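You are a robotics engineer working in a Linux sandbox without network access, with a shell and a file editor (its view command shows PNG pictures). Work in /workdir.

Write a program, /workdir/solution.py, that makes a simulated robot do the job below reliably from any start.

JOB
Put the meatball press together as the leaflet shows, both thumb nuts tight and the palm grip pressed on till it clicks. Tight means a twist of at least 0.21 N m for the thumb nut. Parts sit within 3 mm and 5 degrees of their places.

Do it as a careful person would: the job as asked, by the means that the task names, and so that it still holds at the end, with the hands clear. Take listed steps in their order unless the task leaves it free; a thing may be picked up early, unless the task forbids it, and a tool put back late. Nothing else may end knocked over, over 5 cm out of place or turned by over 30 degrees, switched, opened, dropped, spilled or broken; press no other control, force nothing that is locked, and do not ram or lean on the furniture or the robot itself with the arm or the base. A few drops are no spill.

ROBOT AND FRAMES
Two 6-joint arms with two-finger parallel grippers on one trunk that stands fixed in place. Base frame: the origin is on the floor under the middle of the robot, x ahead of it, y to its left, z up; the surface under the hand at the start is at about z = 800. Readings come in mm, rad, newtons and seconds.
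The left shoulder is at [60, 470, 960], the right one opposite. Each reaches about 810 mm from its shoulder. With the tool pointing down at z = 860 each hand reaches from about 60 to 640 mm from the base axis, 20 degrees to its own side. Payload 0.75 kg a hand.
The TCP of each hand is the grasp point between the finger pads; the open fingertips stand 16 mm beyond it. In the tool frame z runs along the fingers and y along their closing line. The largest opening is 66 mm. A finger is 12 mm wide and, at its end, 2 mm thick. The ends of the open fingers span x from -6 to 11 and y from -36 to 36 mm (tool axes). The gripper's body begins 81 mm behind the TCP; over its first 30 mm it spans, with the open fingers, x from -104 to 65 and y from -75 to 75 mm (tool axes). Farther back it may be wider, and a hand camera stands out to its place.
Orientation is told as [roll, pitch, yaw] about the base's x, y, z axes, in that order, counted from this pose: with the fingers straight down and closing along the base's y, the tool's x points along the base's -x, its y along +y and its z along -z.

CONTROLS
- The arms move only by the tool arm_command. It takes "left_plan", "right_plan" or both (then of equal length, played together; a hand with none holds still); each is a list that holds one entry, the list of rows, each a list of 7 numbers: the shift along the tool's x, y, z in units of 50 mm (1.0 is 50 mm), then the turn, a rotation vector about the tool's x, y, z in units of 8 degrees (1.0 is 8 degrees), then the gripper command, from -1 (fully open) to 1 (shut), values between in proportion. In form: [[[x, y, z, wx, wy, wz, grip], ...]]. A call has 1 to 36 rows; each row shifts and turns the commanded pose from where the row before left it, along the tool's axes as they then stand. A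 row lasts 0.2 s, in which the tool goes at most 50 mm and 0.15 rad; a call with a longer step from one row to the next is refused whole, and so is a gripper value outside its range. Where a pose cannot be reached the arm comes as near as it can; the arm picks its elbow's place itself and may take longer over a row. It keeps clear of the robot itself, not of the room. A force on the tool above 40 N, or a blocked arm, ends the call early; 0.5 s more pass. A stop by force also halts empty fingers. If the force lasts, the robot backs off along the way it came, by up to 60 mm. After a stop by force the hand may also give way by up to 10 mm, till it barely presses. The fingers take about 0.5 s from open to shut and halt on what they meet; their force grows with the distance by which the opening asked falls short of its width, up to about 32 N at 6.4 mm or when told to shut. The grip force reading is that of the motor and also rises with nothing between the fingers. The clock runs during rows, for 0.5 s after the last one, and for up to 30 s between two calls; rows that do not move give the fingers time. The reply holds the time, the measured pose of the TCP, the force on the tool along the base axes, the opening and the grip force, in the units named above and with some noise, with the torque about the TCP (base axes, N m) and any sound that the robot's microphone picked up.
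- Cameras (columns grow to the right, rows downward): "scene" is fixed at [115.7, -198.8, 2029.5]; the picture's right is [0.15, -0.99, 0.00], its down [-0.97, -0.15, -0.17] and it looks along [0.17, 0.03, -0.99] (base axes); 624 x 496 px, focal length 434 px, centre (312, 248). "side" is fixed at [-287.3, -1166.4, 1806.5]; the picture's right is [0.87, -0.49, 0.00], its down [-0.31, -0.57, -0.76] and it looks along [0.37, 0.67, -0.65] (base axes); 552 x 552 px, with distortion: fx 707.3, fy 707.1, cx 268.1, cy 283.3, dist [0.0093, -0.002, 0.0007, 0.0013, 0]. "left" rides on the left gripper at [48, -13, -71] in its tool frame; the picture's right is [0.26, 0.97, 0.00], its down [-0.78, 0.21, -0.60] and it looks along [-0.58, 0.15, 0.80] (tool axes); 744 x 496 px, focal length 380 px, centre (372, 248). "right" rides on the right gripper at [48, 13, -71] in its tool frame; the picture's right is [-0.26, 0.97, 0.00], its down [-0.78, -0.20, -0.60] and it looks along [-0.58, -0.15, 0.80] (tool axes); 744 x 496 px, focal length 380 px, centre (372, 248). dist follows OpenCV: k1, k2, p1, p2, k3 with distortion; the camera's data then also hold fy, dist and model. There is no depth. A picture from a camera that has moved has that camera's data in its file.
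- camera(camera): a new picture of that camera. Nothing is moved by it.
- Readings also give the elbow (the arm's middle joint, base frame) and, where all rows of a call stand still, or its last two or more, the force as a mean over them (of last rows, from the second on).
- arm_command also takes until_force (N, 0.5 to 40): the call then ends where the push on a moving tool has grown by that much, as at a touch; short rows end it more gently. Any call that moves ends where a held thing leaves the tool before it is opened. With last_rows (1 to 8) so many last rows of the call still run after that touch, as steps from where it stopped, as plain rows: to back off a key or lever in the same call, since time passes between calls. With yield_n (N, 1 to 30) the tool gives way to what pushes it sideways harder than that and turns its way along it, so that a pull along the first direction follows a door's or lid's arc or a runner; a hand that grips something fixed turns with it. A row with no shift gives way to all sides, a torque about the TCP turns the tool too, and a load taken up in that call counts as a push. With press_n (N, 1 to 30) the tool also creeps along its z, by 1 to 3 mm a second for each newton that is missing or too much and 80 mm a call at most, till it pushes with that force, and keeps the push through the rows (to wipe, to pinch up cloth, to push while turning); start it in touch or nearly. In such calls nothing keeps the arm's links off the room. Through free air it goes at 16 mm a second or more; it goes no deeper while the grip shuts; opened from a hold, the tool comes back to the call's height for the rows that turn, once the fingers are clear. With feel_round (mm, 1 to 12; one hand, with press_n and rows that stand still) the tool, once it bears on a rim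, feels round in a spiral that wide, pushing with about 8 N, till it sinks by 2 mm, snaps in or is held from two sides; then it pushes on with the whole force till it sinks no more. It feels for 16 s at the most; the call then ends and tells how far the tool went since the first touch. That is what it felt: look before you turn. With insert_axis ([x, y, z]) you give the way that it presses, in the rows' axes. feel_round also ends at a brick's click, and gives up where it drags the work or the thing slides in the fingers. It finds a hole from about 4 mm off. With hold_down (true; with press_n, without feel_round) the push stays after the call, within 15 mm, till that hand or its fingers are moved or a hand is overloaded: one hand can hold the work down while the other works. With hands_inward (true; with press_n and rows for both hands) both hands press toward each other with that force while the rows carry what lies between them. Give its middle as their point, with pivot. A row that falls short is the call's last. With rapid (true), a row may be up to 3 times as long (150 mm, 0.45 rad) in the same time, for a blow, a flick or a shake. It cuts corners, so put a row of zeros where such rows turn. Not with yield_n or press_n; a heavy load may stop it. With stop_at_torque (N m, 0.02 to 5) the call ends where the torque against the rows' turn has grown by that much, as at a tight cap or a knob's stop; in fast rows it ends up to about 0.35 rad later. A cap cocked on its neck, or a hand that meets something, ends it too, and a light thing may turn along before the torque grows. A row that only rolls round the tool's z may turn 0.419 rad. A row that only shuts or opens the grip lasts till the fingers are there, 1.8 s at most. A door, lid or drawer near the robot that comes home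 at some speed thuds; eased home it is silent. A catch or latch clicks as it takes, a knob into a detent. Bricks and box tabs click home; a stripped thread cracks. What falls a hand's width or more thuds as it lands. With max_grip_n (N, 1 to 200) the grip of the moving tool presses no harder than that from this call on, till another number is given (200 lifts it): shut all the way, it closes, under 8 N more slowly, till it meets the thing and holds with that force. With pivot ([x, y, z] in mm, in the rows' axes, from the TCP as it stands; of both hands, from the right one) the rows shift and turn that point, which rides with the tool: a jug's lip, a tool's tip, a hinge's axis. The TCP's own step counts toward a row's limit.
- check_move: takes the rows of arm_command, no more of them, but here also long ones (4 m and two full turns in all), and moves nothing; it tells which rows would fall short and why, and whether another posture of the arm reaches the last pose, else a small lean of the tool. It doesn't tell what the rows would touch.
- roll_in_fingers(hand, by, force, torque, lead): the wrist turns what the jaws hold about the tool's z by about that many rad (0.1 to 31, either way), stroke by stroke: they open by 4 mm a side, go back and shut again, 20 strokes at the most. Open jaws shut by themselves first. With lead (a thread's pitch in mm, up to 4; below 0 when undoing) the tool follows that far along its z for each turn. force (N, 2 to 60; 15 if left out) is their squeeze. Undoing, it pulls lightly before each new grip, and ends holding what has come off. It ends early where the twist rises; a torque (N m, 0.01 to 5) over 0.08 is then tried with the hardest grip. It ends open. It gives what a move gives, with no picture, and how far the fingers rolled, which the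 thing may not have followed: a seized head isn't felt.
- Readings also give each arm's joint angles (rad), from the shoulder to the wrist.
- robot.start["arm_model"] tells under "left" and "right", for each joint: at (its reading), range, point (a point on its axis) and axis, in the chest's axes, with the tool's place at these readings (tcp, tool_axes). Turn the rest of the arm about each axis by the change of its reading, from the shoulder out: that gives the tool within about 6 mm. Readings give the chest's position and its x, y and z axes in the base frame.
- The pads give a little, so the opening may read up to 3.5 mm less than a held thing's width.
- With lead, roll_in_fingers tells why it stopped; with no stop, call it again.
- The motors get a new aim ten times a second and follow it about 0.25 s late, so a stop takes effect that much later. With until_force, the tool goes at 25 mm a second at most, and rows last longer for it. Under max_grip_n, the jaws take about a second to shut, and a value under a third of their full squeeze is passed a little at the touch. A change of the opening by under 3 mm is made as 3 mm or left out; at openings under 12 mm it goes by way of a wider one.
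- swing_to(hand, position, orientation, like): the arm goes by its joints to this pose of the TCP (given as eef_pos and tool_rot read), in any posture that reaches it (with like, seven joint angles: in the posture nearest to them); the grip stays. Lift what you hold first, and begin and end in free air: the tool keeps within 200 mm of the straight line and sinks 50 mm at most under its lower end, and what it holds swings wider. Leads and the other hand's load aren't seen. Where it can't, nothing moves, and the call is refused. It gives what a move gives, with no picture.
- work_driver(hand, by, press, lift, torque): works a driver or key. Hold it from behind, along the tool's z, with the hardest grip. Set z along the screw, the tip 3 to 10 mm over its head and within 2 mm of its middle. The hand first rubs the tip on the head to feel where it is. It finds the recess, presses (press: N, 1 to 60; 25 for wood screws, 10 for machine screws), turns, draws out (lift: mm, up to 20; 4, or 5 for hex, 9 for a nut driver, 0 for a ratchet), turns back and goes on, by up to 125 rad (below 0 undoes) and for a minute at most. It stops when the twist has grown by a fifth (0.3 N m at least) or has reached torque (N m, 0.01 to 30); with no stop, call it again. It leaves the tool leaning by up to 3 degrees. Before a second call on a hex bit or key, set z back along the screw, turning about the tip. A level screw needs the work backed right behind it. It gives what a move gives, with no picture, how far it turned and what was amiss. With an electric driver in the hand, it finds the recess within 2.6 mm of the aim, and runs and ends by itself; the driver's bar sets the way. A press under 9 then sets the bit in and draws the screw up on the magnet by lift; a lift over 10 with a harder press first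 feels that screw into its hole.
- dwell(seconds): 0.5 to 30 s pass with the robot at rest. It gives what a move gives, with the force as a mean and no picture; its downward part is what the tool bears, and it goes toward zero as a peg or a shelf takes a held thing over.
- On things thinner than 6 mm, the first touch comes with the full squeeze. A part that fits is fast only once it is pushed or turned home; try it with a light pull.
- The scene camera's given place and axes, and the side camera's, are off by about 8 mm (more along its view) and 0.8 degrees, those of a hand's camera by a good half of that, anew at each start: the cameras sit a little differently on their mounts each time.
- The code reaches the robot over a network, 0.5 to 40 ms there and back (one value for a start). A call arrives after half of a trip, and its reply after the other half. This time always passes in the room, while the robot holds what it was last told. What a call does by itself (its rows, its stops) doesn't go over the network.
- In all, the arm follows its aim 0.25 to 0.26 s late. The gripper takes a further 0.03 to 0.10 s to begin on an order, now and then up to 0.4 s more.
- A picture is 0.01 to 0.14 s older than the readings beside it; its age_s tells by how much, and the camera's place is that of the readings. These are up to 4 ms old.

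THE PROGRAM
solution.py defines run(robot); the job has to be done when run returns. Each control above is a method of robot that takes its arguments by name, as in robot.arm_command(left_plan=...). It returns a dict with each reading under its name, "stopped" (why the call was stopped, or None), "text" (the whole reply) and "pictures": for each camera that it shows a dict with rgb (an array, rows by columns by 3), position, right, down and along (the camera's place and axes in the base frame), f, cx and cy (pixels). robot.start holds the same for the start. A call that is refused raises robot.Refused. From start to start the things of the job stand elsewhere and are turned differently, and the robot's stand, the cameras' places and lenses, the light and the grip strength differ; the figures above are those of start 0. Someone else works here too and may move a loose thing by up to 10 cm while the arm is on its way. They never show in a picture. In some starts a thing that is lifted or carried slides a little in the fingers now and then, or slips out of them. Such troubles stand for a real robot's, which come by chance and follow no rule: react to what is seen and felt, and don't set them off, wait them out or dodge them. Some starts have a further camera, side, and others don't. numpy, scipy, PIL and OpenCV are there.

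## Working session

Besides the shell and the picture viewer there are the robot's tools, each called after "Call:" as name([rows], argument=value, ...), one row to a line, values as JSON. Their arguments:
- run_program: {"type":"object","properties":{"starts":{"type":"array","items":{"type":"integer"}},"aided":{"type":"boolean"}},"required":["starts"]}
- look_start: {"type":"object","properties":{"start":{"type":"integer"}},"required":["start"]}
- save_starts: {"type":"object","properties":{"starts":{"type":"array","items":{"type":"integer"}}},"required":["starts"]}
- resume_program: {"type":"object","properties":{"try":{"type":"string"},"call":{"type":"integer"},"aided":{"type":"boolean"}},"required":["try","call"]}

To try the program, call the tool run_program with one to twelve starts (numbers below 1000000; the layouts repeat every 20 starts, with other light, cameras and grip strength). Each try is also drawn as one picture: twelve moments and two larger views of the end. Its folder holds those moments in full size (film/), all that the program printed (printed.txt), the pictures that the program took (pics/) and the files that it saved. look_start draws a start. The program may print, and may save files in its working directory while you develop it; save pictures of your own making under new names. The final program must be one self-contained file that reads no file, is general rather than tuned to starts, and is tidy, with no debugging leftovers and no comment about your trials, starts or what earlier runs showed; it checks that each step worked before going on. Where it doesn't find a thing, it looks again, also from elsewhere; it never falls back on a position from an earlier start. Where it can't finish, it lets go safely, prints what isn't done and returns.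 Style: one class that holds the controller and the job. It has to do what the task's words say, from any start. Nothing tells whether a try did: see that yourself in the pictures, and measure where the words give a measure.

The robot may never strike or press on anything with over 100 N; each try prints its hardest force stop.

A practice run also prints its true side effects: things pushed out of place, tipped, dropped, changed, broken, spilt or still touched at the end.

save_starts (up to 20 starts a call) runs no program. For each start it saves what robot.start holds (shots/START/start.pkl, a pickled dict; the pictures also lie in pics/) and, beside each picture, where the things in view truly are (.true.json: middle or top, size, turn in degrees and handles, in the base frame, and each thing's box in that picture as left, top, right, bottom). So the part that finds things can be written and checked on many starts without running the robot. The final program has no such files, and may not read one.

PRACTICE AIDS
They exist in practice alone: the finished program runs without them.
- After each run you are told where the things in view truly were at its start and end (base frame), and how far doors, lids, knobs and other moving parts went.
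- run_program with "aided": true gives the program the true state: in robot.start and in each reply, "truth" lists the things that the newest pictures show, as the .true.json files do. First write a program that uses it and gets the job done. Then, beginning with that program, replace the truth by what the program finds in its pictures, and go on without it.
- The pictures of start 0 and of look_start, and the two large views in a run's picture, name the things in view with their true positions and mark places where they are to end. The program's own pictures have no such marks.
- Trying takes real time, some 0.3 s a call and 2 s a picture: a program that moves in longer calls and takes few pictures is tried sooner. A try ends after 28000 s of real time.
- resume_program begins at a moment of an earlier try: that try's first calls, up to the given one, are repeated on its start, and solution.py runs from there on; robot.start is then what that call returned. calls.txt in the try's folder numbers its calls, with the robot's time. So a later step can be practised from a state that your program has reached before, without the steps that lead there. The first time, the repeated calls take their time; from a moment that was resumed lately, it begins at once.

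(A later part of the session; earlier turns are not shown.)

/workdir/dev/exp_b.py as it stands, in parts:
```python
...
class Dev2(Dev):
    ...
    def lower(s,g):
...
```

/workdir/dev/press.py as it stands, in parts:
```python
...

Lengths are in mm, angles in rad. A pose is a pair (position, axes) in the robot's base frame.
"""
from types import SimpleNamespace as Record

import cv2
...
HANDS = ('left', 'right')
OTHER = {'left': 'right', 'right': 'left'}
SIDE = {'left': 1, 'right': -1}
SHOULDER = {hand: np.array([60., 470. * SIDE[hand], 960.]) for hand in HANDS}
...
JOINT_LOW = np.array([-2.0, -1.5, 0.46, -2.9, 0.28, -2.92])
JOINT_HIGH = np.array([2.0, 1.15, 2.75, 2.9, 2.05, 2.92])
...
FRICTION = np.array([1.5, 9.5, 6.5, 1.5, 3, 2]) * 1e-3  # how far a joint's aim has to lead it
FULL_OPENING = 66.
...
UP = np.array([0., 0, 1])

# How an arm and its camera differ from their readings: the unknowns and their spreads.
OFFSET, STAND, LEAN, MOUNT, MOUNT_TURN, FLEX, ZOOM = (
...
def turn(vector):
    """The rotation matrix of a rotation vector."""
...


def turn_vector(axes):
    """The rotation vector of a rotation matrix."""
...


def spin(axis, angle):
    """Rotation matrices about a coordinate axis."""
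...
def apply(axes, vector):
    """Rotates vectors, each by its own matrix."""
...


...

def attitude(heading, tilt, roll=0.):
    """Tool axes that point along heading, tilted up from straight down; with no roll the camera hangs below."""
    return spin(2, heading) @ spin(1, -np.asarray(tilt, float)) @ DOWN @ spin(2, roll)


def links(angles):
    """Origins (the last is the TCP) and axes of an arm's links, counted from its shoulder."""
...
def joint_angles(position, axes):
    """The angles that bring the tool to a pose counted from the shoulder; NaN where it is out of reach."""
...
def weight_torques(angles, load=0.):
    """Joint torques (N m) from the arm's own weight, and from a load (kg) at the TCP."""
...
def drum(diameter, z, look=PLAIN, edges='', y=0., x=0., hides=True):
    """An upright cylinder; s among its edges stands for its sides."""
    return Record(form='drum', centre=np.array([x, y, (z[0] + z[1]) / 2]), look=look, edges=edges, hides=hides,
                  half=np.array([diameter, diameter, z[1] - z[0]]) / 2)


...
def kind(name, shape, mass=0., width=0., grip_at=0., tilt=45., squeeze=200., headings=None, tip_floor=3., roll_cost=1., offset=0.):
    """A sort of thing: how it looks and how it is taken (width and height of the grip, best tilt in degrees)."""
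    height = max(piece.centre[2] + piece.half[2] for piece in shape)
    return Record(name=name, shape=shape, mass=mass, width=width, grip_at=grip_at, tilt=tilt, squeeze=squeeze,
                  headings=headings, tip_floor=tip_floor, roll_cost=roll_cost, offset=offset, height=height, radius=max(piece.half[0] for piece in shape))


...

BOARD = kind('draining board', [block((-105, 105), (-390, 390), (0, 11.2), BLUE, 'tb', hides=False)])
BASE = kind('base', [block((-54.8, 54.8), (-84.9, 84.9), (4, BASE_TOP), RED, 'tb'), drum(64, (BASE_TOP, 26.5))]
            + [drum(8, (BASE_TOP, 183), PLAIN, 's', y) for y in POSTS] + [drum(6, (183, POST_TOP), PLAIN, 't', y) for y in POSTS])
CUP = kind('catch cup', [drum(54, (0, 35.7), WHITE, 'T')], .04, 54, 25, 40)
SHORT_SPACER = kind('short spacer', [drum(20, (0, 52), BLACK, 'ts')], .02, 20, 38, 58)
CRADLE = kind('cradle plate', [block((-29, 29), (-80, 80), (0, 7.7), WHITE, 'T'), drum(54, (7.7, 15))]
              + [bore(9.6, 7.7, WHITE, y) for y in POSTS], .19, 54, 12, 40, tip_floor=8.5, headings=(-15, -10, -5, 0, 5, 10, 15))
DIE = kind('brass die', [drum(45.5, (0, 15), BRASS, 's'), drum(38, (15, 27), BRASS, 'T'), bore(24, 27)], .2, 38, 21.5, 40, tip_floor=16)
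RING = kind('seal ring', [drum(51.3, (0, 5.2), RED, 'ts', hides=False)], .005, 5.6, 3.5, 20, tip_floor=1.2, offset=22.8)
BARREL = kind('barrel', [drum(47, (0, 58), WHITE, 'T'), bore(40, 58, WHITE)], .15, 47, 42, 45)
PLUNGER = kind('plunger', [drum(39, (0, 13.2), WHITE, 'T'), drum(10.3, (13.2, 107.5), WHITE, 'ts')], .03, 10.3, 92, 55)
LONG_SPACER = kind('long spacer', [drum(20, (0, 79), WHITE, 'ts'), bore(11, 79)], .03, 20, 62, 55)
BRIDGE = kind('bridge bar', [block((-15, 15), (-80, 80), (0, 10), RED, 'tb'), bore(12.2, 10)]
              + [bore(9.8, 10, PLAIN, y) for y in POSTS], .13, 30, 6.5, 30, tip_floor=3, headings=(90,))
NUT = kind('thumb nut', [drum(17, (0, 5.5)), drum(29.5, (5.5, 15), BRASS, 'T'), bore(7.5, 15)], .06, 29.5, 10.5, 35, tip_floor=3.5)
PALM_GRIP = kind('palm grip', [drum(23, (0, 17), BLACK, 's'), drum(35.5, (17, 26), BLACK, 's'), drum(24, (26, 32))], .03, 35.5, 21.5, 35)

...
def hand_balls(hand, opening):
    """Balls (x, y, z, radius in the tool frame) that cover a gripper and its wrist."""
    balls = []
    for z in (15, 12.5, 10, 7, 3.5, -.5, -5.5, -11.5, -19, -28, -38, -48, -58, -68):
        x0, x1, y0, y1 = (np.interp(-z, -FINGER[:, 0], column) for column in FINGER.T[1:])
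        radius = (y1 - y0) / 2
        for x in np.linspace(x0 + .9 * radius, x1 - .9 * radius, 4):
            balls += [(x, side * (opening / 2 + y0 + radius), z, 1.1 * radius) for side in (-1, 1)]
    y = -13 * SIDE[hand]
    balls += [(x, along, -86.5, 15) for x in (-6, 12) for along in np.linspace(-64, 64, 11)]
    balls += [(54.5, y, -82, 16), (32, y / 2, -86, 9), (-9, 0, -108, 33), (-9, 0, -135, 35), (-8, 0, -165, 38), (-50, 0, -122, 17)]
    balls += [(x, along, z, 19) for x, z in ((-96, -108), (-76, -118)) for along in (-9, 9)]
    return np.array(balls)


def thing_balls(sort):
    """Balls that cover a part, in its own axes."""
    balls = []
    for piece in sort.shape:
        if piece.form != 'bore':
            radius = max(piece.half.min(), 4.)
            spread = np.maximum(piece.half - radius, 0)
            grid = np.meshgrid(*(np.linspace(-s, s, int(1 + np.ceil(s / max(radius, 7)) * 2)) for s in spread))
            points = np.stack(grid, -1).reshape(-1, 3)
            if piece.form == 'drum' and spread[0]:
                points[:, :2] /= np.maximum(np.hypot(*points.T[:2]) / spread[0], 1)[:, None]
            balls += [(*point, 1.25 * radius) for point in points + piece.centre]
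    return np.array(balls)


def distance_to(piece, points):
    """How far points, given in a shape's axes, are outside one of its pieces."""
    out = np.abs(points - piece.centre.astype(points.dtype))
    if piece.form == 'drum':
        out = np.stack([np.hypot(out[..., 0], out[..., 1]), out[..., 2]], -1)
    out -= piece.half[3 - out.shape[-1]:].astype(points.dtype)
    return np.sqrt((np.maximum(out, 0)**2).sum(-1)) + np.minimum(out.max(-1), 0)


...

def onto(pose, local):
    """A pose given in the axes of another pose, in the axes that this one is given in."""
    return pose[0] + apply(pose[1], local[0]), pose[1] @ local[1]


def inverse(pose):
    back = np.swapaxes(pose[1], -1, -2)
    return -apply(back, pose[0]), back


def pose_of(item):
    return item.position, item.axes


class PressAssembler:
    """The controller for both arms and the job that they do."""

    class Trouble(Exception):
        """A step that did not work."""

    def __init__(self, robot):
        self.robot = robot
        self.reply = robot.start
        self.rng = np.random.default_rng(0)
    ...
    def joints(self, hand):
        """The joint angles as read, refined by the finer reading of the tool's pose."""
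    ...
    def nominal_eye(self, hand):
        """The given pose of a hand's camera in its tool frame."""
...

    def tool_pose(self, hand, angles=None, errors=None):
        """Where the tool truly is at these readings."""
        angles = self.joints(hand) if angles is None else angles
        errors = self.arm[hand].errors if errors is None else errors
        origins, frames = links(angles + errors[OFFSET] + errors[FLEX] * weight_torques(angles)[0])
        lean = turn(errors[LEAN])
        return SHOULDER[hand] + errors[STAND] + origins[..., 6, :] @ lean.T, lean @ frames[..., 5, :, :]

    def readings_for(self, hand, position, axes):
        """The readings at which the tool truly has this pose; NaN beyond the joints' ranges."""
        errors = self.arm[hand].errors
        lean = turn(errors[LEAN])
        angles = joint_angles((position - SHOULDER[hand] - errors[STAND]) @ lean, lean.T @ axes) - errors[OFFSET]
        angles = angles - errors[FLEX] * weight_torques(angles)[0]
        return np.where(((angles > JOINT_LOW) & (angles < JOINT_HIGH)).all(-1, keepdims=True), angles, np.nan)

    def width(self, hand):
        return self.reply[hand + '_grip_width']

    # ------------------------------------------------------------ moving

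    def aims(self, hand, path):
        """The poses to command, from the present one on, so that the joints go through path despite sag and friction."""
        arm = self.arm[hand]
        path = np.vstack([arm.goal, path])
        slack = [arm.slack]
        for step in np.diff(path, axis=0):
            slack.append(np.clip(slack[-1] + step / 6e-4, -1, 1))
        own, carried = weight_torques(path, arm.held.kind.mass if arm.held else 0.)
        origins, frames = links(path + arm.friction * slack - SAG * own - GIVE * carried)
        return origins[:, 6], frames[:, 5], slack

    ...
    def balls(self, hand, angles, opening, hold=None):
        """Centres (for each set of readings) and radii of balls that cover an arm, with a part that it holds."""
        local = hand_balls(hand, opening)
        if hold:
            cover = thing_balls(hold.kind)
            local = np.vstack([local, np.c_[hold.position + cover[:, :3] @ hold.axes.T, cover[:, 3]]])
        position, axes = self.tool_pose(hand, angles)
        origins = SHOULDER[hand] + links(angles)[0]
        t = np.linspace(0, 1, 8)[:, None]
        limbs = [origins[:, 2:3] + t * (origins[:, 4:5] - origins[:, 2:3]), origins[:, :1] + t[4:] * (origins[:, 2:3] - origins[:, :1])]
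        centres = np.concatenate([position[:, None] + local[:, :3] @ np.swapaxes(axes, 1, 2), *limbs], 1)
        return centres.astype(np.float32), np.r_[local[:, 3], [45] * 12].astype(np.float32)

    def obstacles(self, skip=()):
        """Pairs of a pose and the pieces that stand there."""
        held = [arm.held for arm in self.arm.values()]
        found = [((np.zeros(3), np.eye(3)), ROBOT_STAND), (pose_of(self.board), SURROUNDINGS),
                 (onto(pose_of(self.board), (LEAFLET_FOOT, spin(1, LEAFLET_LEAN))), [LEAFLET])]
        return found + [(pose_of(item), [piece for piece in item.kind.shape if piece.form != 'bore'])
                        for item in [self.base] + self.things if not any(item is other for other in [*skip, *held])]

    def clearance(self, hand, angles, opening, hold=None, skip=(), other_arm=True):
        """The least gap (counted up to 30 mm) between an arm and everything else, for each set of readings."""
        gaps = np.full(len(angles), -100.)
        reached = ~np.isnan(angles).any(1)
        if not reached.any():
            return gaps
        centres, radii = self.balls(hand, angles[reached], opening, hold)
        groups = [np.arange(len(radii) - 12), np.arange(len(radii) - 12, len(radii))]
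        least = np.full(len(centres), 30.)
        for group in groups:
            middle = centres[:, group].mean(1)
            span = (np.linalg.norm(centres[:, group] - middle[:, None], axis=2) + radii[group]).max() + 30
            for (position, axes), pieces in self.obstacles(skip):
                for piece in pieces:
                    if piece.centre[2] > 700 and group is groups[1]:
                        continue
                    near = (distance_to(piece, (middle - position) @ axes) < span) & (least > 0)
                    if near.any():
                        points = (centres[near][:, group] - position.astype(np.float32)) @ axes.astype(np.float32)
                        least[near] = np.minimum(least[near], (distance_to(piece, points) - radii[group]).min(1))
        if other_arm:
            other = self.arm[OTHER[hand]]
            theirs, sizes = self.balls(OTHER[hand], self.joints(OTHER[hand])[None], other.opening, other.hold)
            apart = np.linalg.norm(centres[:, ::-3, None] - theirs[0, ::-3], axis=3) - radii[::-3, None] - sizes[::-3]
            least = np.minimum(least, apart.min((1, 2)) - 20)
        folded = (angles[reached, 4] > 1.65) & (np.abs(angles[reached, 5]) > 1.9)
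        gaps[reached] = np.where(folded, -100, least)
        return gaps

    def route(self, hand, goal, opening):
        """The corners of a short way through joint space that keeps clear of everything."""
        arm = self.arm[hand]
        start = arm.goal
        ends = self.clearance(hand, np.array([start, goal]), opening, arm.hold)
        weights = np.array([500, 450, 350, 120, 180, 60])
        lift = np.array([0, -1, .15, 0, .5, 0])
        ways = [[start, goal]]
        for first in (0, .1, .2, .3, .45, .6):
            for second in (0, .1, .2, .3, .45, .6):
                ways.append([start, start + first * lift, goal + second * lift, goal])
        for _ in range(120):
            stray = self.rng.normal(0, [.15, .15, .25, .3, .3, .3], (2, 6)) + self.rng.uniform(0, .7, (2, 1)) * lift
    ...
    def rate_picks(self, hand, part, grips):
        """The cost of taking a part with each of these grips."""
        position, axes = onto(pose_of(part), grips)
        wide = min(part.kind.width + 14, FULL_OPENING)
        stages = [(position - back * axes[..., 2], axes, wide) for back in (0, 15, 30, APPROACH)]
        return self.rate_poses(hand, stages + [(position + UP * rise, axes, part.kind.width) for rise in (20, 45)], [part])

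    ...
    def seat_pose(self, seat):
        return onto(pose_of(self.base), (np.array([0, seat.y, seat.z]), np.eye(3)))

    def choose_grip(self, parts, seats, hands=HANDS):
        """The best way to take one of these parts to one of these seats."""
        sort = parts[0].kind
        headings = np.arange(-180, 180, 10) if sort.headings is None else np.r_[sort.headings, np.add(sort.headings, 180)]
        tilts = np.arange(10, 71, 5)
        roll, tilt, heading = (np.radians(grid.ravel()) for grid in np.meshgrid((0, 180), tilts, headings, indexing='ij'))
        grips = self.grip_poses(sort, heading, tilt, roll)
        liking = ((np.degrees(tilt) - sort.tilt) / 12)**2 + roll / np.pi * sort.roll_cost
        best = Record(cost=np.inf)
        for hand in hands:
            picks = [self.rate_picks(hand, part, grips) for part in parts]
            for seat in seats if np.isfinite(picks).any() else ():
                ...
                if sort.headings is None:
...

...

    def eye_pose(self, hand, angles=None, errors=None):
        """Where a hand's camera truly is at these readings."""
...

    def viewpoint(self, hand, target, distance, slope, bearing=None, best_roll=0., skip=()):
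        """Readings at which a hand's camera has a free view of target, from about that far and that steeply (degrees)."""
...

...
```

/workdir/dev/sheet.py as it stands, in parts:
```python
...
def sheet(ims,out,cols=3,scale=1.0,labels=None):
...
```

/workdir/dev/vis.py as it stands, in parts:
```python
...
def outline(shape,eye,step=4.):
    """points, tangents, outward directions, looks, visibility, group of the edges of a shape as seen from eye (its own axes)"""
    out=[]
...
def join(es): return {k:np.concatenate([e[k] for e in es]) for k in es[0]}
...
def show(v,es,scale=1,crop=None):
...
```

View /workdir/v/a.png

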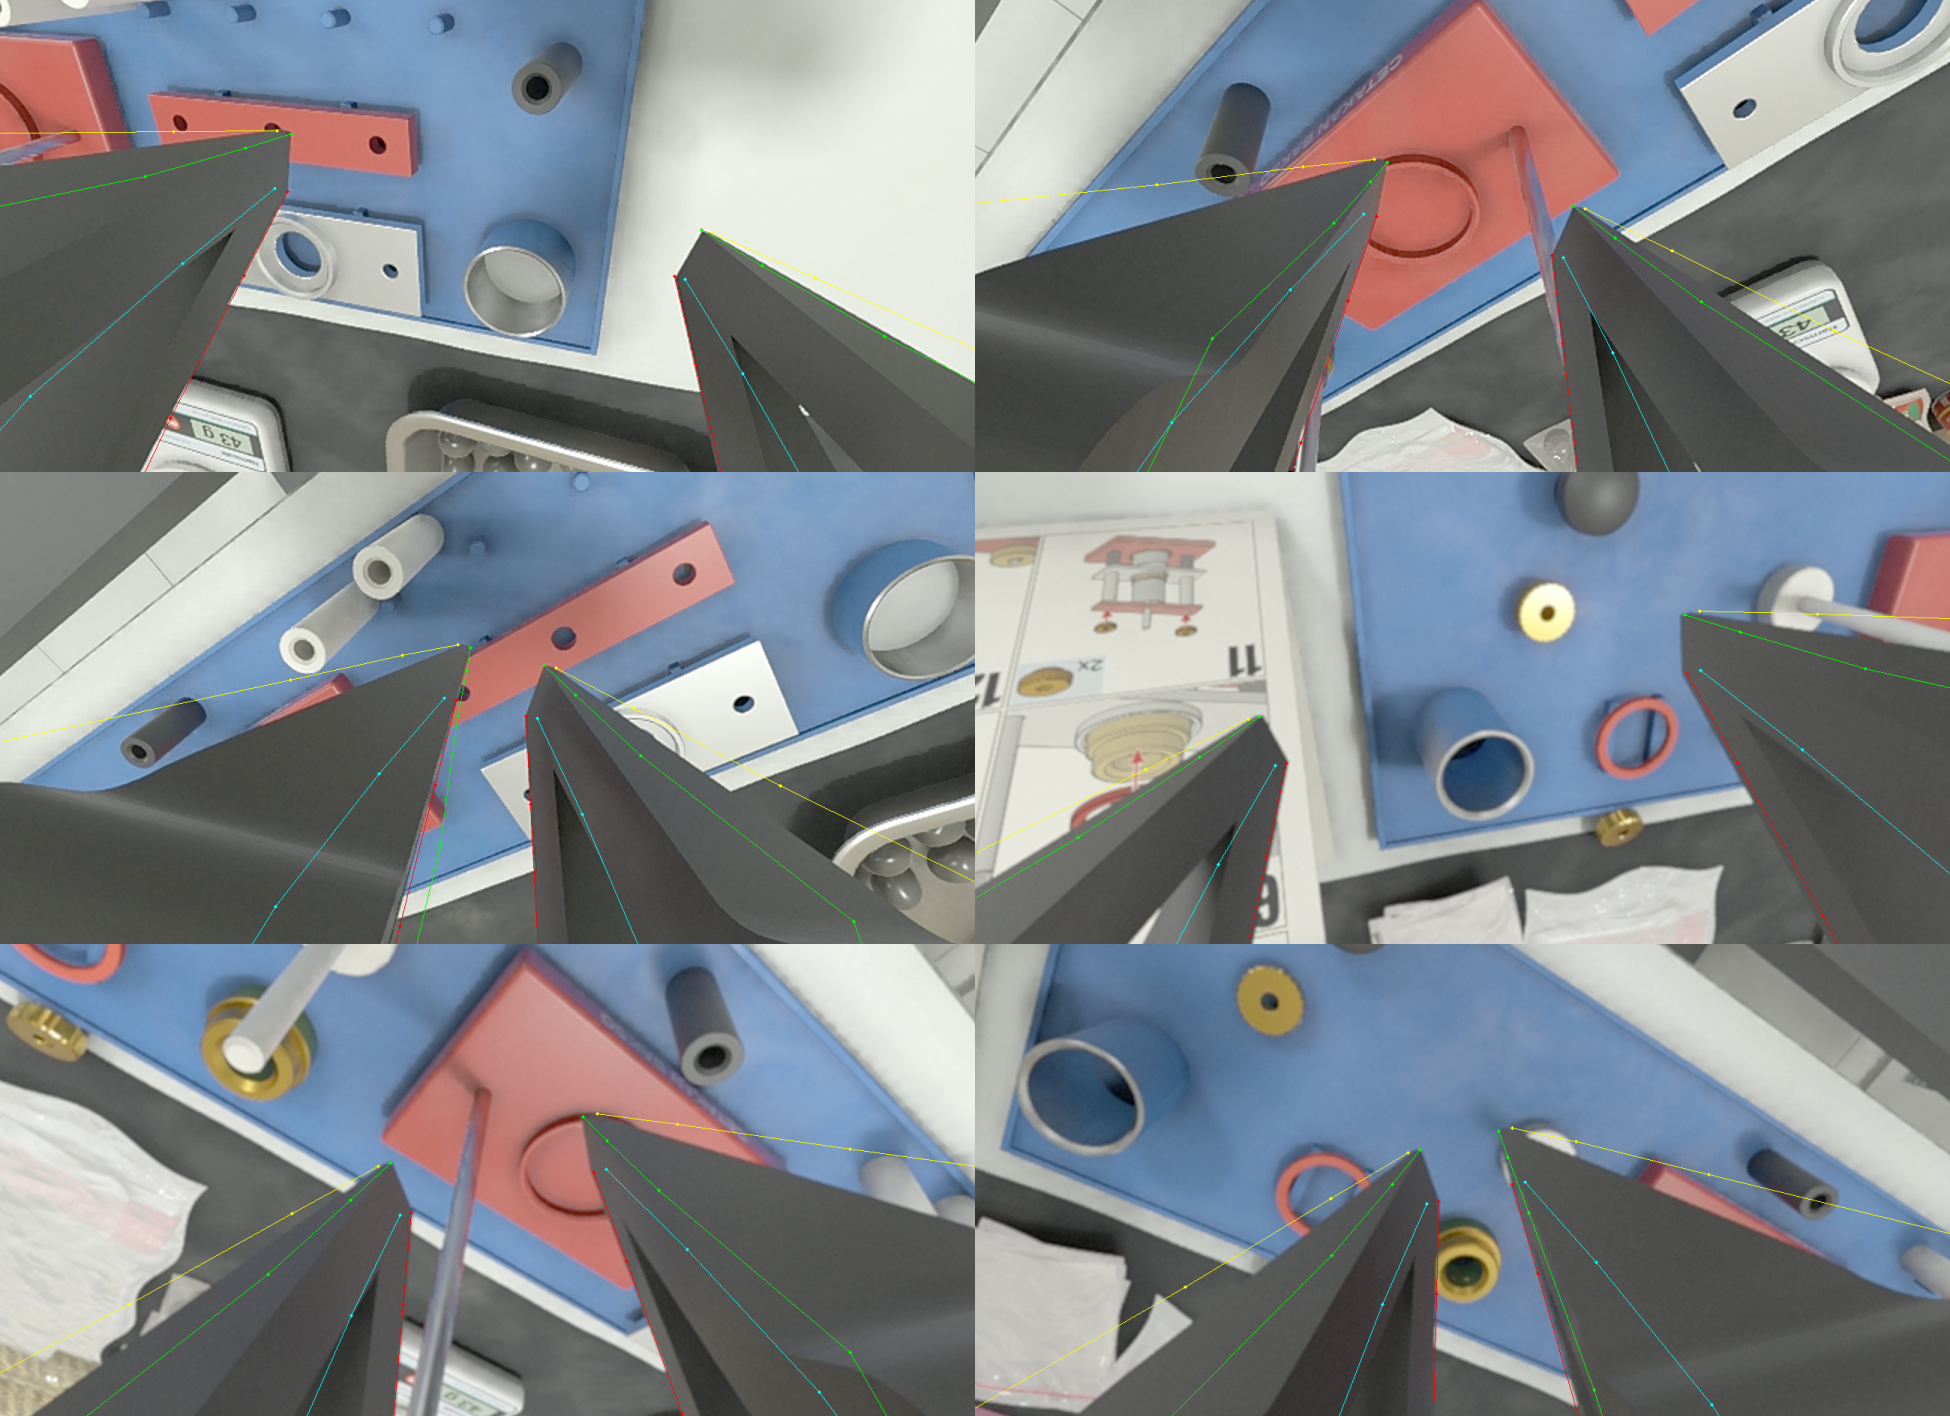

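```bash
cd /workdir/dev; mkdir -p old; cp -r src old/src_v1; cp press.py old/press_v1.py
python3 - <<'E'
p='src/00_head.py'; t=open(p).read()
a=t.index("# How an arm and its camera differ")
t=t[:a]+'''# How an arm and its camera differ from their readings: the unknowns and their spreads. PLAY changes with the posture.
OFFSET, FLEX, PLAY, STAND, LEAN, MOUNT, MOUNT_TURN = (
    slice(0, 6), slice(6, 12), slice(12, 18), slice(18, 21), slice(21, 24), slice(24, 27), slice(27, 30))
ARM_SPREAD = np.r_[.01, .02, .02, .03, .03, .05, 1e-6, .002, .002, .008, .008, .004, .001, .001, .001, .002, .002, .002,
                   [5] * 3, [.006] * 3, 4, 4, 8, [.008] * 3]

# A finger's sections: tool z, then from and to along tool x, then its two faces beyond the half opening.
FINGER = np.array([[16, -1.5, 8.3, 0, 2], [0, -6.5, 13, 1.3, 9.5], [-20, -13, 19, 3, 18],
                   [-45, -24, 28, 5, 26], [-56, -22, 24, 6, 26], [-75, -18, 20, 7, 26]])
# The corners of its outline in the hand's own camera, likewise.
FINGER_RIDGE = np.array([[15., 14, -20], [8.3, 1, 16], [8.3, 0, 16], [-1.5, 0, 16], [-13, 3, -20]])
'''
open(p,'w').write(t)
p='src/05_geom.py'; t=open(p).read()
t=t.replace('''def attitude(''','''def onto(pose, local):
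    """A pose given in the axes of another pose, in the axes that this one is given in."""
    return pose[0] + apply(pose[1], local[0]), pose[1] @ local[1]


def inverse(pose):
    back = np.swapaxes(pose[1], -1, -2)
    return -apply(back, pose[0]), back


def twisted(pose, twist):
    """A pose shifted and turned about its own origin."""
    return pose[0] + twist[..., :3], turn(twist[..., 3:]) @ pose[1]


def carry(lever):
    """The matrix that gives, from the twist at one point, the twist at a point that much farther on."""
    matrix = np.eye(6)
    matrix[:3, 3:] = np.cross(lever, np.eye(3))
    return matrix


def attitude(''')
open(p,'w').write(t)
E
cat > src/07_shapes.py <<'E'


# ---------------------------------------------------------------- the things

# What sets an edge off from its surroundings in a picture.
PLAIN, BLUE, RED, BRASS, WHITE, BLACK = range(6)


def block(x, y, z, look=PLAIN, edges='', hides=True):
    """A box between these limits. Its edges that count: t top, b bottom; in capitals also within the thing's outline."""
    low, high = np.array([x, y, z], float).T
    return Record(form='block', centre=(low + high) / 2, half=(high - low) / 2, look=look, edges=edges, hides=hides)


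def drum(diameter, z, look=PLAIN, edges='', y=0., x=0., hides=True):
    """An upright cylinder; s among its edges stands for its sides."""
    return Record(form='drum', centre=np.array([x, y, (z[0] + z[1]) / 2]), look=look, edges=edges, hides=hides,
                  half=np.array([diameter, diameter, z[1] - z[0]]) / 2)


def bore(diameter, z, look=PLAIN, y=0., edges='T'):
    """The rim of a hole in a face that looks up (T) or down (B)."""
    return Record(form='bore', centre=np.array([0., y, z]), half=np.array([diameter, diameter, 0]) / 2, look=look,
                  edges=edges, hides=False)


def border(piece, step=4.):
    """Points round a piece at mid height, the normals of its side there, their spacing and the quarter that they are in."""
    if piece.form == 'block':
        sides = []
        for quarter, normal in enumerate(np.array([[1., 0, 0], [0, 1, 0], [-1, 0, 0], [0, -1, 0]])):
            along = np.cross(UP, normal) * piece.half
            count = int(min(2 * np.abs(along).max() / step, 400 / step))
            points = normal * piece.half + along * np.linspace(-1, 1, 2 * count + 1)[1::2, None]
            sides.append((points, np.tile(normal, (count, 1)), np.full(count, 2 * np.abs(along).max() / count), np.full(count, quarter)))
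        points, normals, spacing, quarters = map(np.concatenate, zip(*sides))
        return piece.centre + points, normals, spacing, quarters
    count = 4 * int(4 + 1.2 * piece.half[0] / step)
    normals = spin(2, (np.arange(count) + .5) * 2 * np.pi / count)[..., 0]
    return (piece.centre + normals * piece.half[0], -normals if piece.form == 'bore' else normals,
            np.full(count, 2 * np.pi * piece.half[0] / count), np.arange(count) * 4 // count)


def edge_table(shape):
    """Points on all edges of a shape that count; those of a drum's sides lie on its axis, with its radius given."""
    rows = []
    for number, piece in enumerate(shape):
        for letter in piece.edges:
            face = {'t': 1, 'b': -1, 's': 0}[letter.lower()]
            if face:
                points, normals, spacing, groups = border(piece)
                points = points + UP * face * piece.half[2]
            else:
                count = int(2 + piece.half[2] / 1.5)
                points = piece.centre + UP * piece.half[2] * np.tile(np.linspace(-1, 1, 2 * count + 1)[1::2], 2)[:, None]
                normals, spacing, groups = 0 * points, 2 * piece.half[2] / count, np.repeat([0, 1], count)
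            columns = spacing, groups + 4 * (face + 1) + 12 * number, face, piece.look, letter.isupper(), piece.form == 'bore', piece.half[0]
            rows.append((points, normals, *(np.broadcast_to(column, len(points)) for column in columns)))
    names = 'points', 'normals', 'spacing', 'group', 'face', 'look', 'inner', 'hole', 'radius'
    return Record(**dict(zip(names, map(np.concatenate, zip(*rows)))))


def kind(name, shape, mass=0., width=0., grip_at=0., tilt=45., headings=None, tip_floor=3., offset=0.):
    """A sort of thing: how it looks and how it is taken (width and height of the grip, best tilt in degrees)."""
    return Record(name=name, shape=shape, edges=edge_table(shape), mass=mass, width=width, grip_at=grip_at, tilt=tilt,
                  headings=headings, tip_floor=tip_floor, offset=offset, round=shape[0].form == 'drum',
                  height=max(piece.centre[2] + piece.half[2] for piece in shape), radius=max(piece.half[1] for piece in shape))


POST_Y, POST_TOP, BASE_TOP = 62., 187., 20.
TABLE_Z, BOARD_FLOOR = 800., 9.
POSTS = (POST_Y, -POST_Y)
APPROACH = 50.

BOARD = kind('draining board', [block((-105, 105), (-390, 390), (0, 11.2), BLUE, 'tb', hides=False)])
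BASE = kind('base', [block((-54.8, 54.8), (-84.9, 84.9), (4, BASE_TOP), RED, 'tb'), drum(64, (BASE_TOP, 26.5))]
            + [drum(8, (BASE_TOP, 183), PLAIN, 'S', y) for y in POSTS] + [drum(6, (183, POST_TOP), PLAIN, 'T', y) for y in POSTS])
CUP = kind('catch cup', [drum(54, (0, 35.7), WHITE, 'T')], .04, 54, 25, 40)
SHORT_SPACER = kind('short spacer', [drum(20, (0, 52), BLACK, 'tsb')], .02, 20, 38, 58)
CRADLE = kind('cradle plate', [block((-29, 29), (-80, 80), (0, 7.7), WHITE, 'T'), drum(54, (7.7, 15))]
              + [bore(9.6, 7.7, WHITE, y) for y in POSTS], .19, 54, 12, 40, tip_floor=8.5, headings=(-15, -10, -5, 0, 5, 10, 15))
DIE = kind('brass die', [drum(45.5, (0, 15), BRASS, 'tsb'), drum(38, (15, 27), BRASS, 'T'), bore(24, 27)], .2, 38, 21.5, 40, tip_floor=16)
RING = kind('seal ring', [drum(51.3, (0, 5.2), RED, 'tsb', hides=False), bore(40, 5.2, RED)], .005, 5.6, 3.5, 20, tip_floor=1.2, offset=22.8)
BARREL = kind('barrel', [drum(47, (0, 58), WHITE, 'T'), bore(40, 58, WHITE)], .15, 47, 42, 45)
PLUNGER = kind('plunger', [drum(39, (0, 13.2), WHITE, 'Tsb'), drum(10.3, (13.2, 107.5), WHITE, 'ts')], .03, 10.3, 92, 55)
LONG_SPACER = kind('long spacer', [drum(20, (0, 79), WHITE, 'tsb'), bore(11, 79, WHITE)], .03, 20, 62, 55)
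BRIDGE = kind('bridge bar', [block((-15, 15), (-80, 80), (0, 10), RED, 'tb'), bore(12.2, 10)]
              + [bore(9.8, 10, PLAIN, y) for y in POSTS], .13, 30, 6.5, 30, tip_floor=3, headings=(90,))
NUT = kind('thumb nut', [drum(17, (0, 5.5)), drum(29.5, (5.5, 15), BRASS, 'Tsb'), bore(7.5, 15)], .06, 29.5, 10.5, 35, tip_floor=3.5)
PALM_GRIP = kind('palm grip', [drum(23, (0, 17), BLACK, 'sb'), drum(35.5, (17, 26), BLACK, 'tsb'), drum(24, (26, 32))], .03, 35.5, 21.5, 35)

# What a loose part may rest on, in the board's axes: the table and the board's floor, rim and ribs.
GROUND = ([block((-150, 900), (-900, 900), (-50, 0)), block((-105, 105), (-390, 390), (-50, BOARD_FLOOR))]
          + [block((x - 2, x + 2), (-390, 390), (0, 11.5)) for x in (-103, 103)]
          + [block((-105, 105), (y - 2, y + 2), (0, 11.5)) for y in (-388, 388)]
          + [block((-33, 95), (y - 2, y + 2), (0, 17)) for y in (165, 245)]
          + [block((24, 76), (y - 2, y + 2), (0, 17)) for y in (-221, -249)])
# What else the arms keep clear of: the board's pegs, the wares behind it and the leaflet.
SURROUNDINGS = (GROUND + [drum(9, (0, 25), x=-72, y=y) for y in (135, 190, 245, 300)]
                + [block((142, 900), (-900, -130), (0, 33)), block((150, 900), (260, 900), (0, 65)),
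                   block((200, 900), (-900, 900), (0, 100)), block((-88, 120), (-845, -408), (0, 4))])
LEAFLET = block((0, 150), (-845, -412), (0, 318))
LEAFLET_FOOT, LEAFLET_LEAN = np.array([-86., 0, 0]), .555
UNSEEN_PARTS = block((-135, 165), (-440, 440), (0, 125))
ROBOT_STAND = [block((-300, 180), (-700, 700), (700, 835))] + [drum(150, (800, 1000), x=60, y=y) for y in (-470, 470)]


def hand_balls(hand, opening):
    """Balls (x, y, z, radius in the tool frame) that cover a gripper and its wrist."""
    balls = []
    for z in (15, 12.5, 10, 7, 3.5, -.5, -5.5, -11.5, -19, -28, -38, -48, -58, -68):
        x0, x1, y0, y1 = (np.interp(-z, -FINGER[:, 0], column) for column in FINGER.T[1:])
        radius = (y1 - y0) / 2
        for x in np.linspace(x0 + .9 * radius, x1 - .9 * radius, 4):
            balls += [(x, side * (opening / 2 + y0 + radius), z, 1.1 * radius) for side in (-1, 1)]
    y = -13 * SIDE[hand]
    balls += [(x, along, -86.5, 15) for x in (-6, 12) for along in np.linspace(-64, 64, 11)]
    balls += [(54.5, y, -82, 16), (32, y / 2, -86, 9), (-9, 0, -108, 33), (-9, 0, -135, 35), (-8, 0, -165, 38), (-50, 0, -122, 17)]
    balls += [(x, along, z, 19) for x, z in ((-96, -108), (-76, -118)) for along in (-9, 9)]
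    return np.array(balls)


def solids(sort):
    return [piece for piece in sort.shape if piece.form != 'bore']


def thing_balls(sort):
    """Balls that cover a part, in its own axes."""
    balls = []
    for piece in solids(sort):
        radius = max(piece.half.min(), 4.)
        spread = np.maximum(piece.half - radius, 0)
        grid = np.meshgrid(*(np.linspace(-s, s, int(1 + np.ceil(s / max(radius, 7)) * 2)) for s in spread))
        points = np.stack(grid, -1).reshape(-1, 3)
        if piece.form == 'drum' and spread[0]:
            points[:, :2] /= np.maximum(np.hypot(*points.T[:2]) / spread[0], 1)[:, None]
        balls += [(*point, 1.25 * radius) for point in points + piece.centre]
    return np.array(balls)


def distance_to(piece, points):
    """How far points, given in a shape's axes, are outside one of its pieces."""
    out = np.abs(points - piece.centre.astype(points.dtype))
    if piece.form == 'drum':
        out = np.stack([np.hypot(out[..., 0], out[..., 1]), out[..., 2]], -1)
    out -= piece.half[3 - out.shape[-1]:].astype(points.dtype)
    return np.sqrt((np.maximum(out, 0)**2).sum(-1)) + np.minimum(out.max(-1), 0)


def first_hit(pieces, eye, points, grow):
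    """The share of the way from eye to each point at which the pieces, grown by that much, are met; inf if never."""
    rays = points - eye
    rays[np.abs(rays) < 1e-9] = 1e-9
    first = np.full(len(points), np.inf)
    for piece in pieces:
        start, half = eye - piece.centre, piece.half + grow
        enter, leave = (-np.sign(rays) * half - start) / rays, (np.sign(rays) * half - start) / rays
        if piece.form == 'drum':
            length, towards = (rays[:, :2]**2).sum(1), -rays[:, :2] @ start[:2]
            root = np.sqrt(np.maximum(towards**2 - length * (start[:2] @ start[:2] - half[0]**2), 0))
            enter[:, 0], leave[:, 0] = (towards - root) / length, (towards + root) / length
        enter, leave = enter.max(1), leave.min(1)
        first = np.minimum(first, np.where((enter < leave) & (leave > 0), enter, np.inf))
    return first


def resting_poses(sort, places, yaw):
    """How a part with this yaw comes to rest at each of these places, in the board's axes."""
    feet = np.vstack([(border(piece, 3.)[0] - piece.centre) * [share, 1 if piece.form == 'block' else share, 1] + piece.centre - UP * piece.half[2]
                      for piece in solids(sort) if piece.centre[2] - piece.half[2] < 6 for share in (1, .5)]) @ spin(2, yaw).T
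    below = np.zeros((len(places), len(feet)))
    for piece in GROUND[1:]:
        if (np.abs(places - piece.centre[:2]) < piece.half[:2] + 1.1 * sort.radius).all(1).any():
            inside = (np.abs(places[:, None] + feet[:, :2] - piece.centre[:2]) < piece.half[:2] + .5).all(2)
            below = np.maximum(below, inside * (piece.centre[2] + piece.half[2]))
    leans = np.zeros((1, 3))
    if np.ptp(below, axis=1).any() and sort.height < 2 * sort.radius:
        leans = np.vstack([leans, np.kron(np.r_[-.48:.5:.04][:, None], np.eye(3)[:2])])
    axes = turn(leans)
    heights = np.stack([(below - feet @ rise).max(1) for rise in axes[:, 2]], 1)
    best = np.argmin(heights + np.abs(leans).sum(1) * 3, 1)
    return np.c_[places, heights[np.arange(len(places)), best]], axes[best] @ spin(2, yaw)
E
cat > src/08_pictures.py <<'E'


# ---------------------------------------------------------------- pictures

def prepare(picture):
    """A view: a picture with its camera, the gradients of its colours and a map for each look."""
    rgb = cv2.GaussianBlur(np.asarray(picture['rgb'], np.float32), (0, 0), .7)
    red, green, blue = cv2.split(rgb)
    total = red + green + blue + 30
    maps = np.stack([total / 765, np.clip((blue - red) / total / .25, 0, 1), np.clip((red - green) / total / .3, -.3, 1),
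                     np.clip((green - blue) / total / .25, -.6, 1), np.minimum(red, green) / 130, -np.log(rgb.max(2) + 15) / .9])
    across, down = (cv2.Scharr(rgb, -1, *order) / 32 for order in ((1, 0), (0, 1)))
    tensor = np.dstack([(across**2).sum(2), 2 * (across * down).sum(2), (down**2).sum(2), total / 3 + 15])
    axes = Rotation.from_matrix(np.c_[picture['right'], picture['down'], picture['along']]).as_matrix()
    return Record(maps=maps, tensor=tensor, eye=(np.array(picture['position'], float), axes), focal=picture['f'],
                  middle=np.array([picture['cx'], picture['cy']]) - .5, hand=None, balls=np.zeros((0, 4)),
                  free=np.pad(np.ones(np.subtract(total.shape, 6), bool), 3))


def project(view, points):
    local = (points - view.eye[0]) @ view.eye[1]
    return local[..., :2] / np.maximum(local[..., 2:], 1) * view.focal + view.middle


def nearest_pixels(view, pixels):
    """Rows and columns, kept within the picture."""
    height, width = view.free.shape
    return np.clip(pixels[..., 1] + .5, 0, height - 1).astype(np.int32), np.clip(pixels[..., 0] + .5, 0, width - 1).astype(np.int32)


def chosen(table, which):
    return Record(**{name: column[which] for name, column in vars(table).items()})


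def outline(sort, eye):
    """The edges of a thing that show from eye, in its own axes: points, tangents, outward directions, looks."""
    table = sort.edges
    points, outward, tangents = table.points.copy(), table.normals.copy(), np.cross(UP, table.normals)
    sight, side = eye - points, table.face == 0
    facing = sight[:, 2] * table.face > 0
    shows = facing | ((sight * outward).sum(1) > 0) & ~table.hole
    outward[~facing] = UP * table.face[~facing, None]
    away = np.hypot(*sight[side].T[:2])
    bearing = np.arctan2(*sight[side].T[1::-1]) + (table.group[side] % 2 * 2 - 1) * np.arccos(table.radius[side] / np.maximum(away, table.radius[side]))
    outward[side], tangents[side], shows[side] = spin(2, bearing)[..., 0], UP, away > 1.3 * table.radius[side]
    points[side] += outward[side] * table.radius[side, None]
    hiding = [piece for piece in sort.shape if piece.hides]
    within = np.isfinite(first_hit(solids(sort), eye, points + outward * .6, -.1)) & ~table.hole
    shows &= (table.inner | ~within) & (first_hit(hiding, eye, points.copy(), -.3) > 1)
    look = np.where(within & (table.look != WHITE), PLAIN, table.look)
    return chosen(Record(points=points, tangents=tangents, outward=outward, look=look, group=table.group, spacing=table.spacing), shows)


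def finger_outline(opening):
    """The edges of the fingers that their own camera sees, in the tool frame."""
    rows = []
    for side in (-1, 1):
        corners = (FINGER_RIDGE + [0, opening / 2, 0]) * [1, side, 1]
        for group, (first, count) in enumerate(((0, 14), (2, 8), (3, 14))):
            start, end = corners[first], corners[first + 1]
            outward = ([1., 0, 0], [0, -side, 1.], [-1., -side, 0])[group]
            rows += [(start + share * (end - start), (end - start) / np.linalg.norm(end - start), outward, BLACK, 2 * group + (side > 0), 1.5)
                     for share in np.linspace(.12, .88, count)]
    return Record(**dict(zip(('points', 'tangents', 'outward', 'look', 'group', 'spacing'), map(np.array, zip(*rows)))))


def edges_in(view, model, pose, blockers=()):
    """A model's edges as they lie in a view, and how they move across themselves (pixels) when the model is twisted."""
    points = pose[0] + model.points @ pose[1].T
    pixels, local = project(view, points), (points - view.eye[0]) @ view.eye[1]
    along = project(view, points + model.tangents @ pose[1].T * .1) - pixels
    length = np.linalg.norm(along, axis=1) + 1e-9
    normals = along[:, ::-1] * [-1, 1] / length[:, None]
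    normals *= np.copysign(1, ((project(view, points + model.outward @ pose[1].T * .1) - pixels) * normals).sum(1))[:, None]
    depth = np.maximum(local[:, 2:], 1)
    pull = np.c_[normals, -(normals * local[:, :2] / depth).sum(1)] * view.focal / depth @ view.eye[1].T
    shows = (depth[:, 0] > 20) & view.free[nearest_pixels(view, pixels)]
    for pieces, (position, axes) in blockers:
        if shows.any():
            shows[shows] = first_hit(pieces, (view.eye[0] - position) @ axes, (points[shows] - position) @ axes, .8) > 1
    rays, towards = points - view.eye[0], view.balls[:, :3] - view.eye[0]
    share = np.clip(rays @ towards.T / (rays**2).sum(1, keepdims=True), 0, 1)
    shows &= (np.linalg.norm(share[..., None] * rays[:, None] - towards, axis=2) > view.balls[:, 3] + 1).all(1)
    return chosen(Record(points=points, pixels=pixels, normals=normals, slopes=np.c_[pull, np.cross(points - pose[0], pull)], look=model.look,
                         group=model.group, weight=np.minimum(model.spacing * length * 10 / 3, 1), scale=view.focal / depth[:, 0]), shows)


def profiles(view, edges, reach):
    """Across each edge point, every half pixel up to reach: how well an edge of the picture there suits, and its exact offset."""
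    offsets = np.arange(-2 * reach - 4, 2 * reach + 5) / 2
    spots = (edges.pixels[:, None] + offsets[:, None] * edges.normals[:, None]).astype(np.float32)
    xx, xy, yy, level = np.moveaxis(cv2.remap(view.tensor, spots, None, cv2.INTER_CUBIC, borderMode=cv2.BORDER_REPLICATE), 2, 0)
    x, y = edges.normals.T[..., None]
    across = np.maximum(x * x * xx + x * y * xy + y * y * yy, 1e-6)
    slope = np.sqrt(across)
    before, here, after = slope[:, 3:-5], slope[:, 4:-4], slope[:, 5:-3]
    clean = np.clip(1 - 3 * np.abs(xx + yy - across) / across, 0, 1)[:, 4:-4]
    strength = np.clip((here - 1.5) / level[:, 4:-4] * 12, 0, 1) * clean * (here >= before) * (here > after)
    looks = np.zeros(slope.shape, np.float32)
    for look in np.unique(edges.look):
        looks[edges.look == look] = cv2.remap(view.maps[look], spots[edges.look == look], None, cv2.INTER_LINEAR, borderMode=cv2.BORDER_REPLICATE)
    suits = np.where(edges.look[:, None] == PLAIN, .6, .3 + .7 * np.clip((looks[:, :-8] - looks[:, 8:]) * 2.5, 0, 1))
    exact = offsets[4:-4] + .25 * np.clip((before - after) / np.minimum(before - 2 * here + after, -1e-6), -1, 1)
    return strength * suits * view.free[nearest_pixels(view, spots[:, 4:-4])], exact


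def best_twist(edges, suits, twist, prior, doubt, rng):
    """Searches at random, ever more narrowly, for the further twist that lays the most edges on the picture's."""
    step, reach = np.zeros(6), suits.shape[1] // 4
    rows, stiffness = np.arange(len(suits)), np.linalg.inv(prior)
    for count in (3000, 800, 500, 400):
        tries = step + rng.standard_normal((count, 6)) @ np.linalg.cholesky(doubt).T
        tries[0] = step
        blur = max(1.6, .5 * np.sqrt(((edges.slopes @ doubt) * edges.slopes).sum(1).mean()))
        smooth = np.minimum(cv2.GaussianBlur(suits.astype(np.float32), (0, 1), blur, borderType=cv2.BORDER_CONSTANT) * blur * 2.5, 1)
        columns = np.clip(2 * (tries @ edges.slopes.T + reach) + .5, 0, 4 * reach).astype(np.int32)
        scores = smooth[rows, columns] @ edges.weight * 40 / (edges.weight.sum() + 15) - .5 * (((twist + tries) @ stiffness) * (twist + tries)).sum(1)
        best = tries[np.argsort(-scores)[:25]]
        step, doubt = best[:6].mean(0), np.cov(best.T) + .01 * doubt
    return step, doubt


def fitted_twist(edges, suits, exact, twist, prior):
    """The further twist that fits the edges best, each stretch of them allowed a small bias; its covariance; each point's support."""
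    groups = np.unique(edges.group)[None] == edges.group[:, None]
    design = np.c_[edges.slopes, (np.c_[groups, np.ones(len(groups))]) * np.hypot(.25, .1 * edges.scale)[:, None]]
    stiffness = np.eye(design.shape[1])
    stiffness[:6, :6] = np.linalg.inv(prior)
    rows, solution = np.arange(len(design)), np.zeros(design.shape[1])
    for width in np.array([2, 1.4, 1, .8])[:, None, None] * np.hypot(.9, .15 * edges.scale)[:, None]:
        liking = suits / (1 + ((exact - (design @ solution)[:, None]) / width)**2)**2
        best = liking.argmax(1)
        support = liking[rows, best] * edges.weight
        normal = (design.T * support * 4) @ design + stiffness
        solution = np.linalg.solve(normal, (design.T * support * 4) @ exact[rows, best] - stiffness[:, :6] @ twist)
    return solution[:6], np.linalg.inv(normal)[:6, :6], support


def align(views, model, pose, prior, blockers, rng):
    """Fits a model (a function of the eye's place in its axes) to views, from a pose that is known up to prior."""
    twist, doubt, fits = np.zeros(6), prior, 0
    for attempt in range(8):
        moved = twisted(pose, twist)
        seen = [(view, edges_in(view, model((view.eye[0] - moved[0]) @ moved[1]), moved, blockers)) for view in views]
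        seen = [(view, edges) for view, edges in seen if edges.weight.sum() > 4]
        if not seen:
            return Record(quality=0., count=0., support=0.)
        for number, (_, edges) in enumerate(seen):
            edges.group = edges.group + 1000 * number
        edges = Record(**{name: np.concatenate([getattr(edges, name) for _, edges in seen]) for name in vars(seen[0][1])})
        blur = np.sqrt(np.percentile(((edges.slopes @ doubt) * edges.slopes).sum(1), 85))
        searching = blur > 1.3 and attempt < 3 and not fits
        reach = int(min(3 * blur + 3, 100)) if searching else 5
        suits, exact = map(np.concatenate, zip(*(profiles(view, part, reach) for view, part in seen)))
        if searching:
            step, doubt = best_twist(edges, suits, twist, prior, doubt, rng)
            doubt = doubt + np.outer(step, step) * .04
        else:
            step, doubt, support = fitted_twist(edges, suits, exact, twist, prior)
            fits += 1
        twist = twist + step
        if fits and (np.abs(edges.slopes @ step).max() < .6 or fits > 3):
            break
    return Record(twist=twist, spread=doubt, support=support.sum(), count=edges.weight.sum(), quality=support.sum() / edges.weight.sum(),
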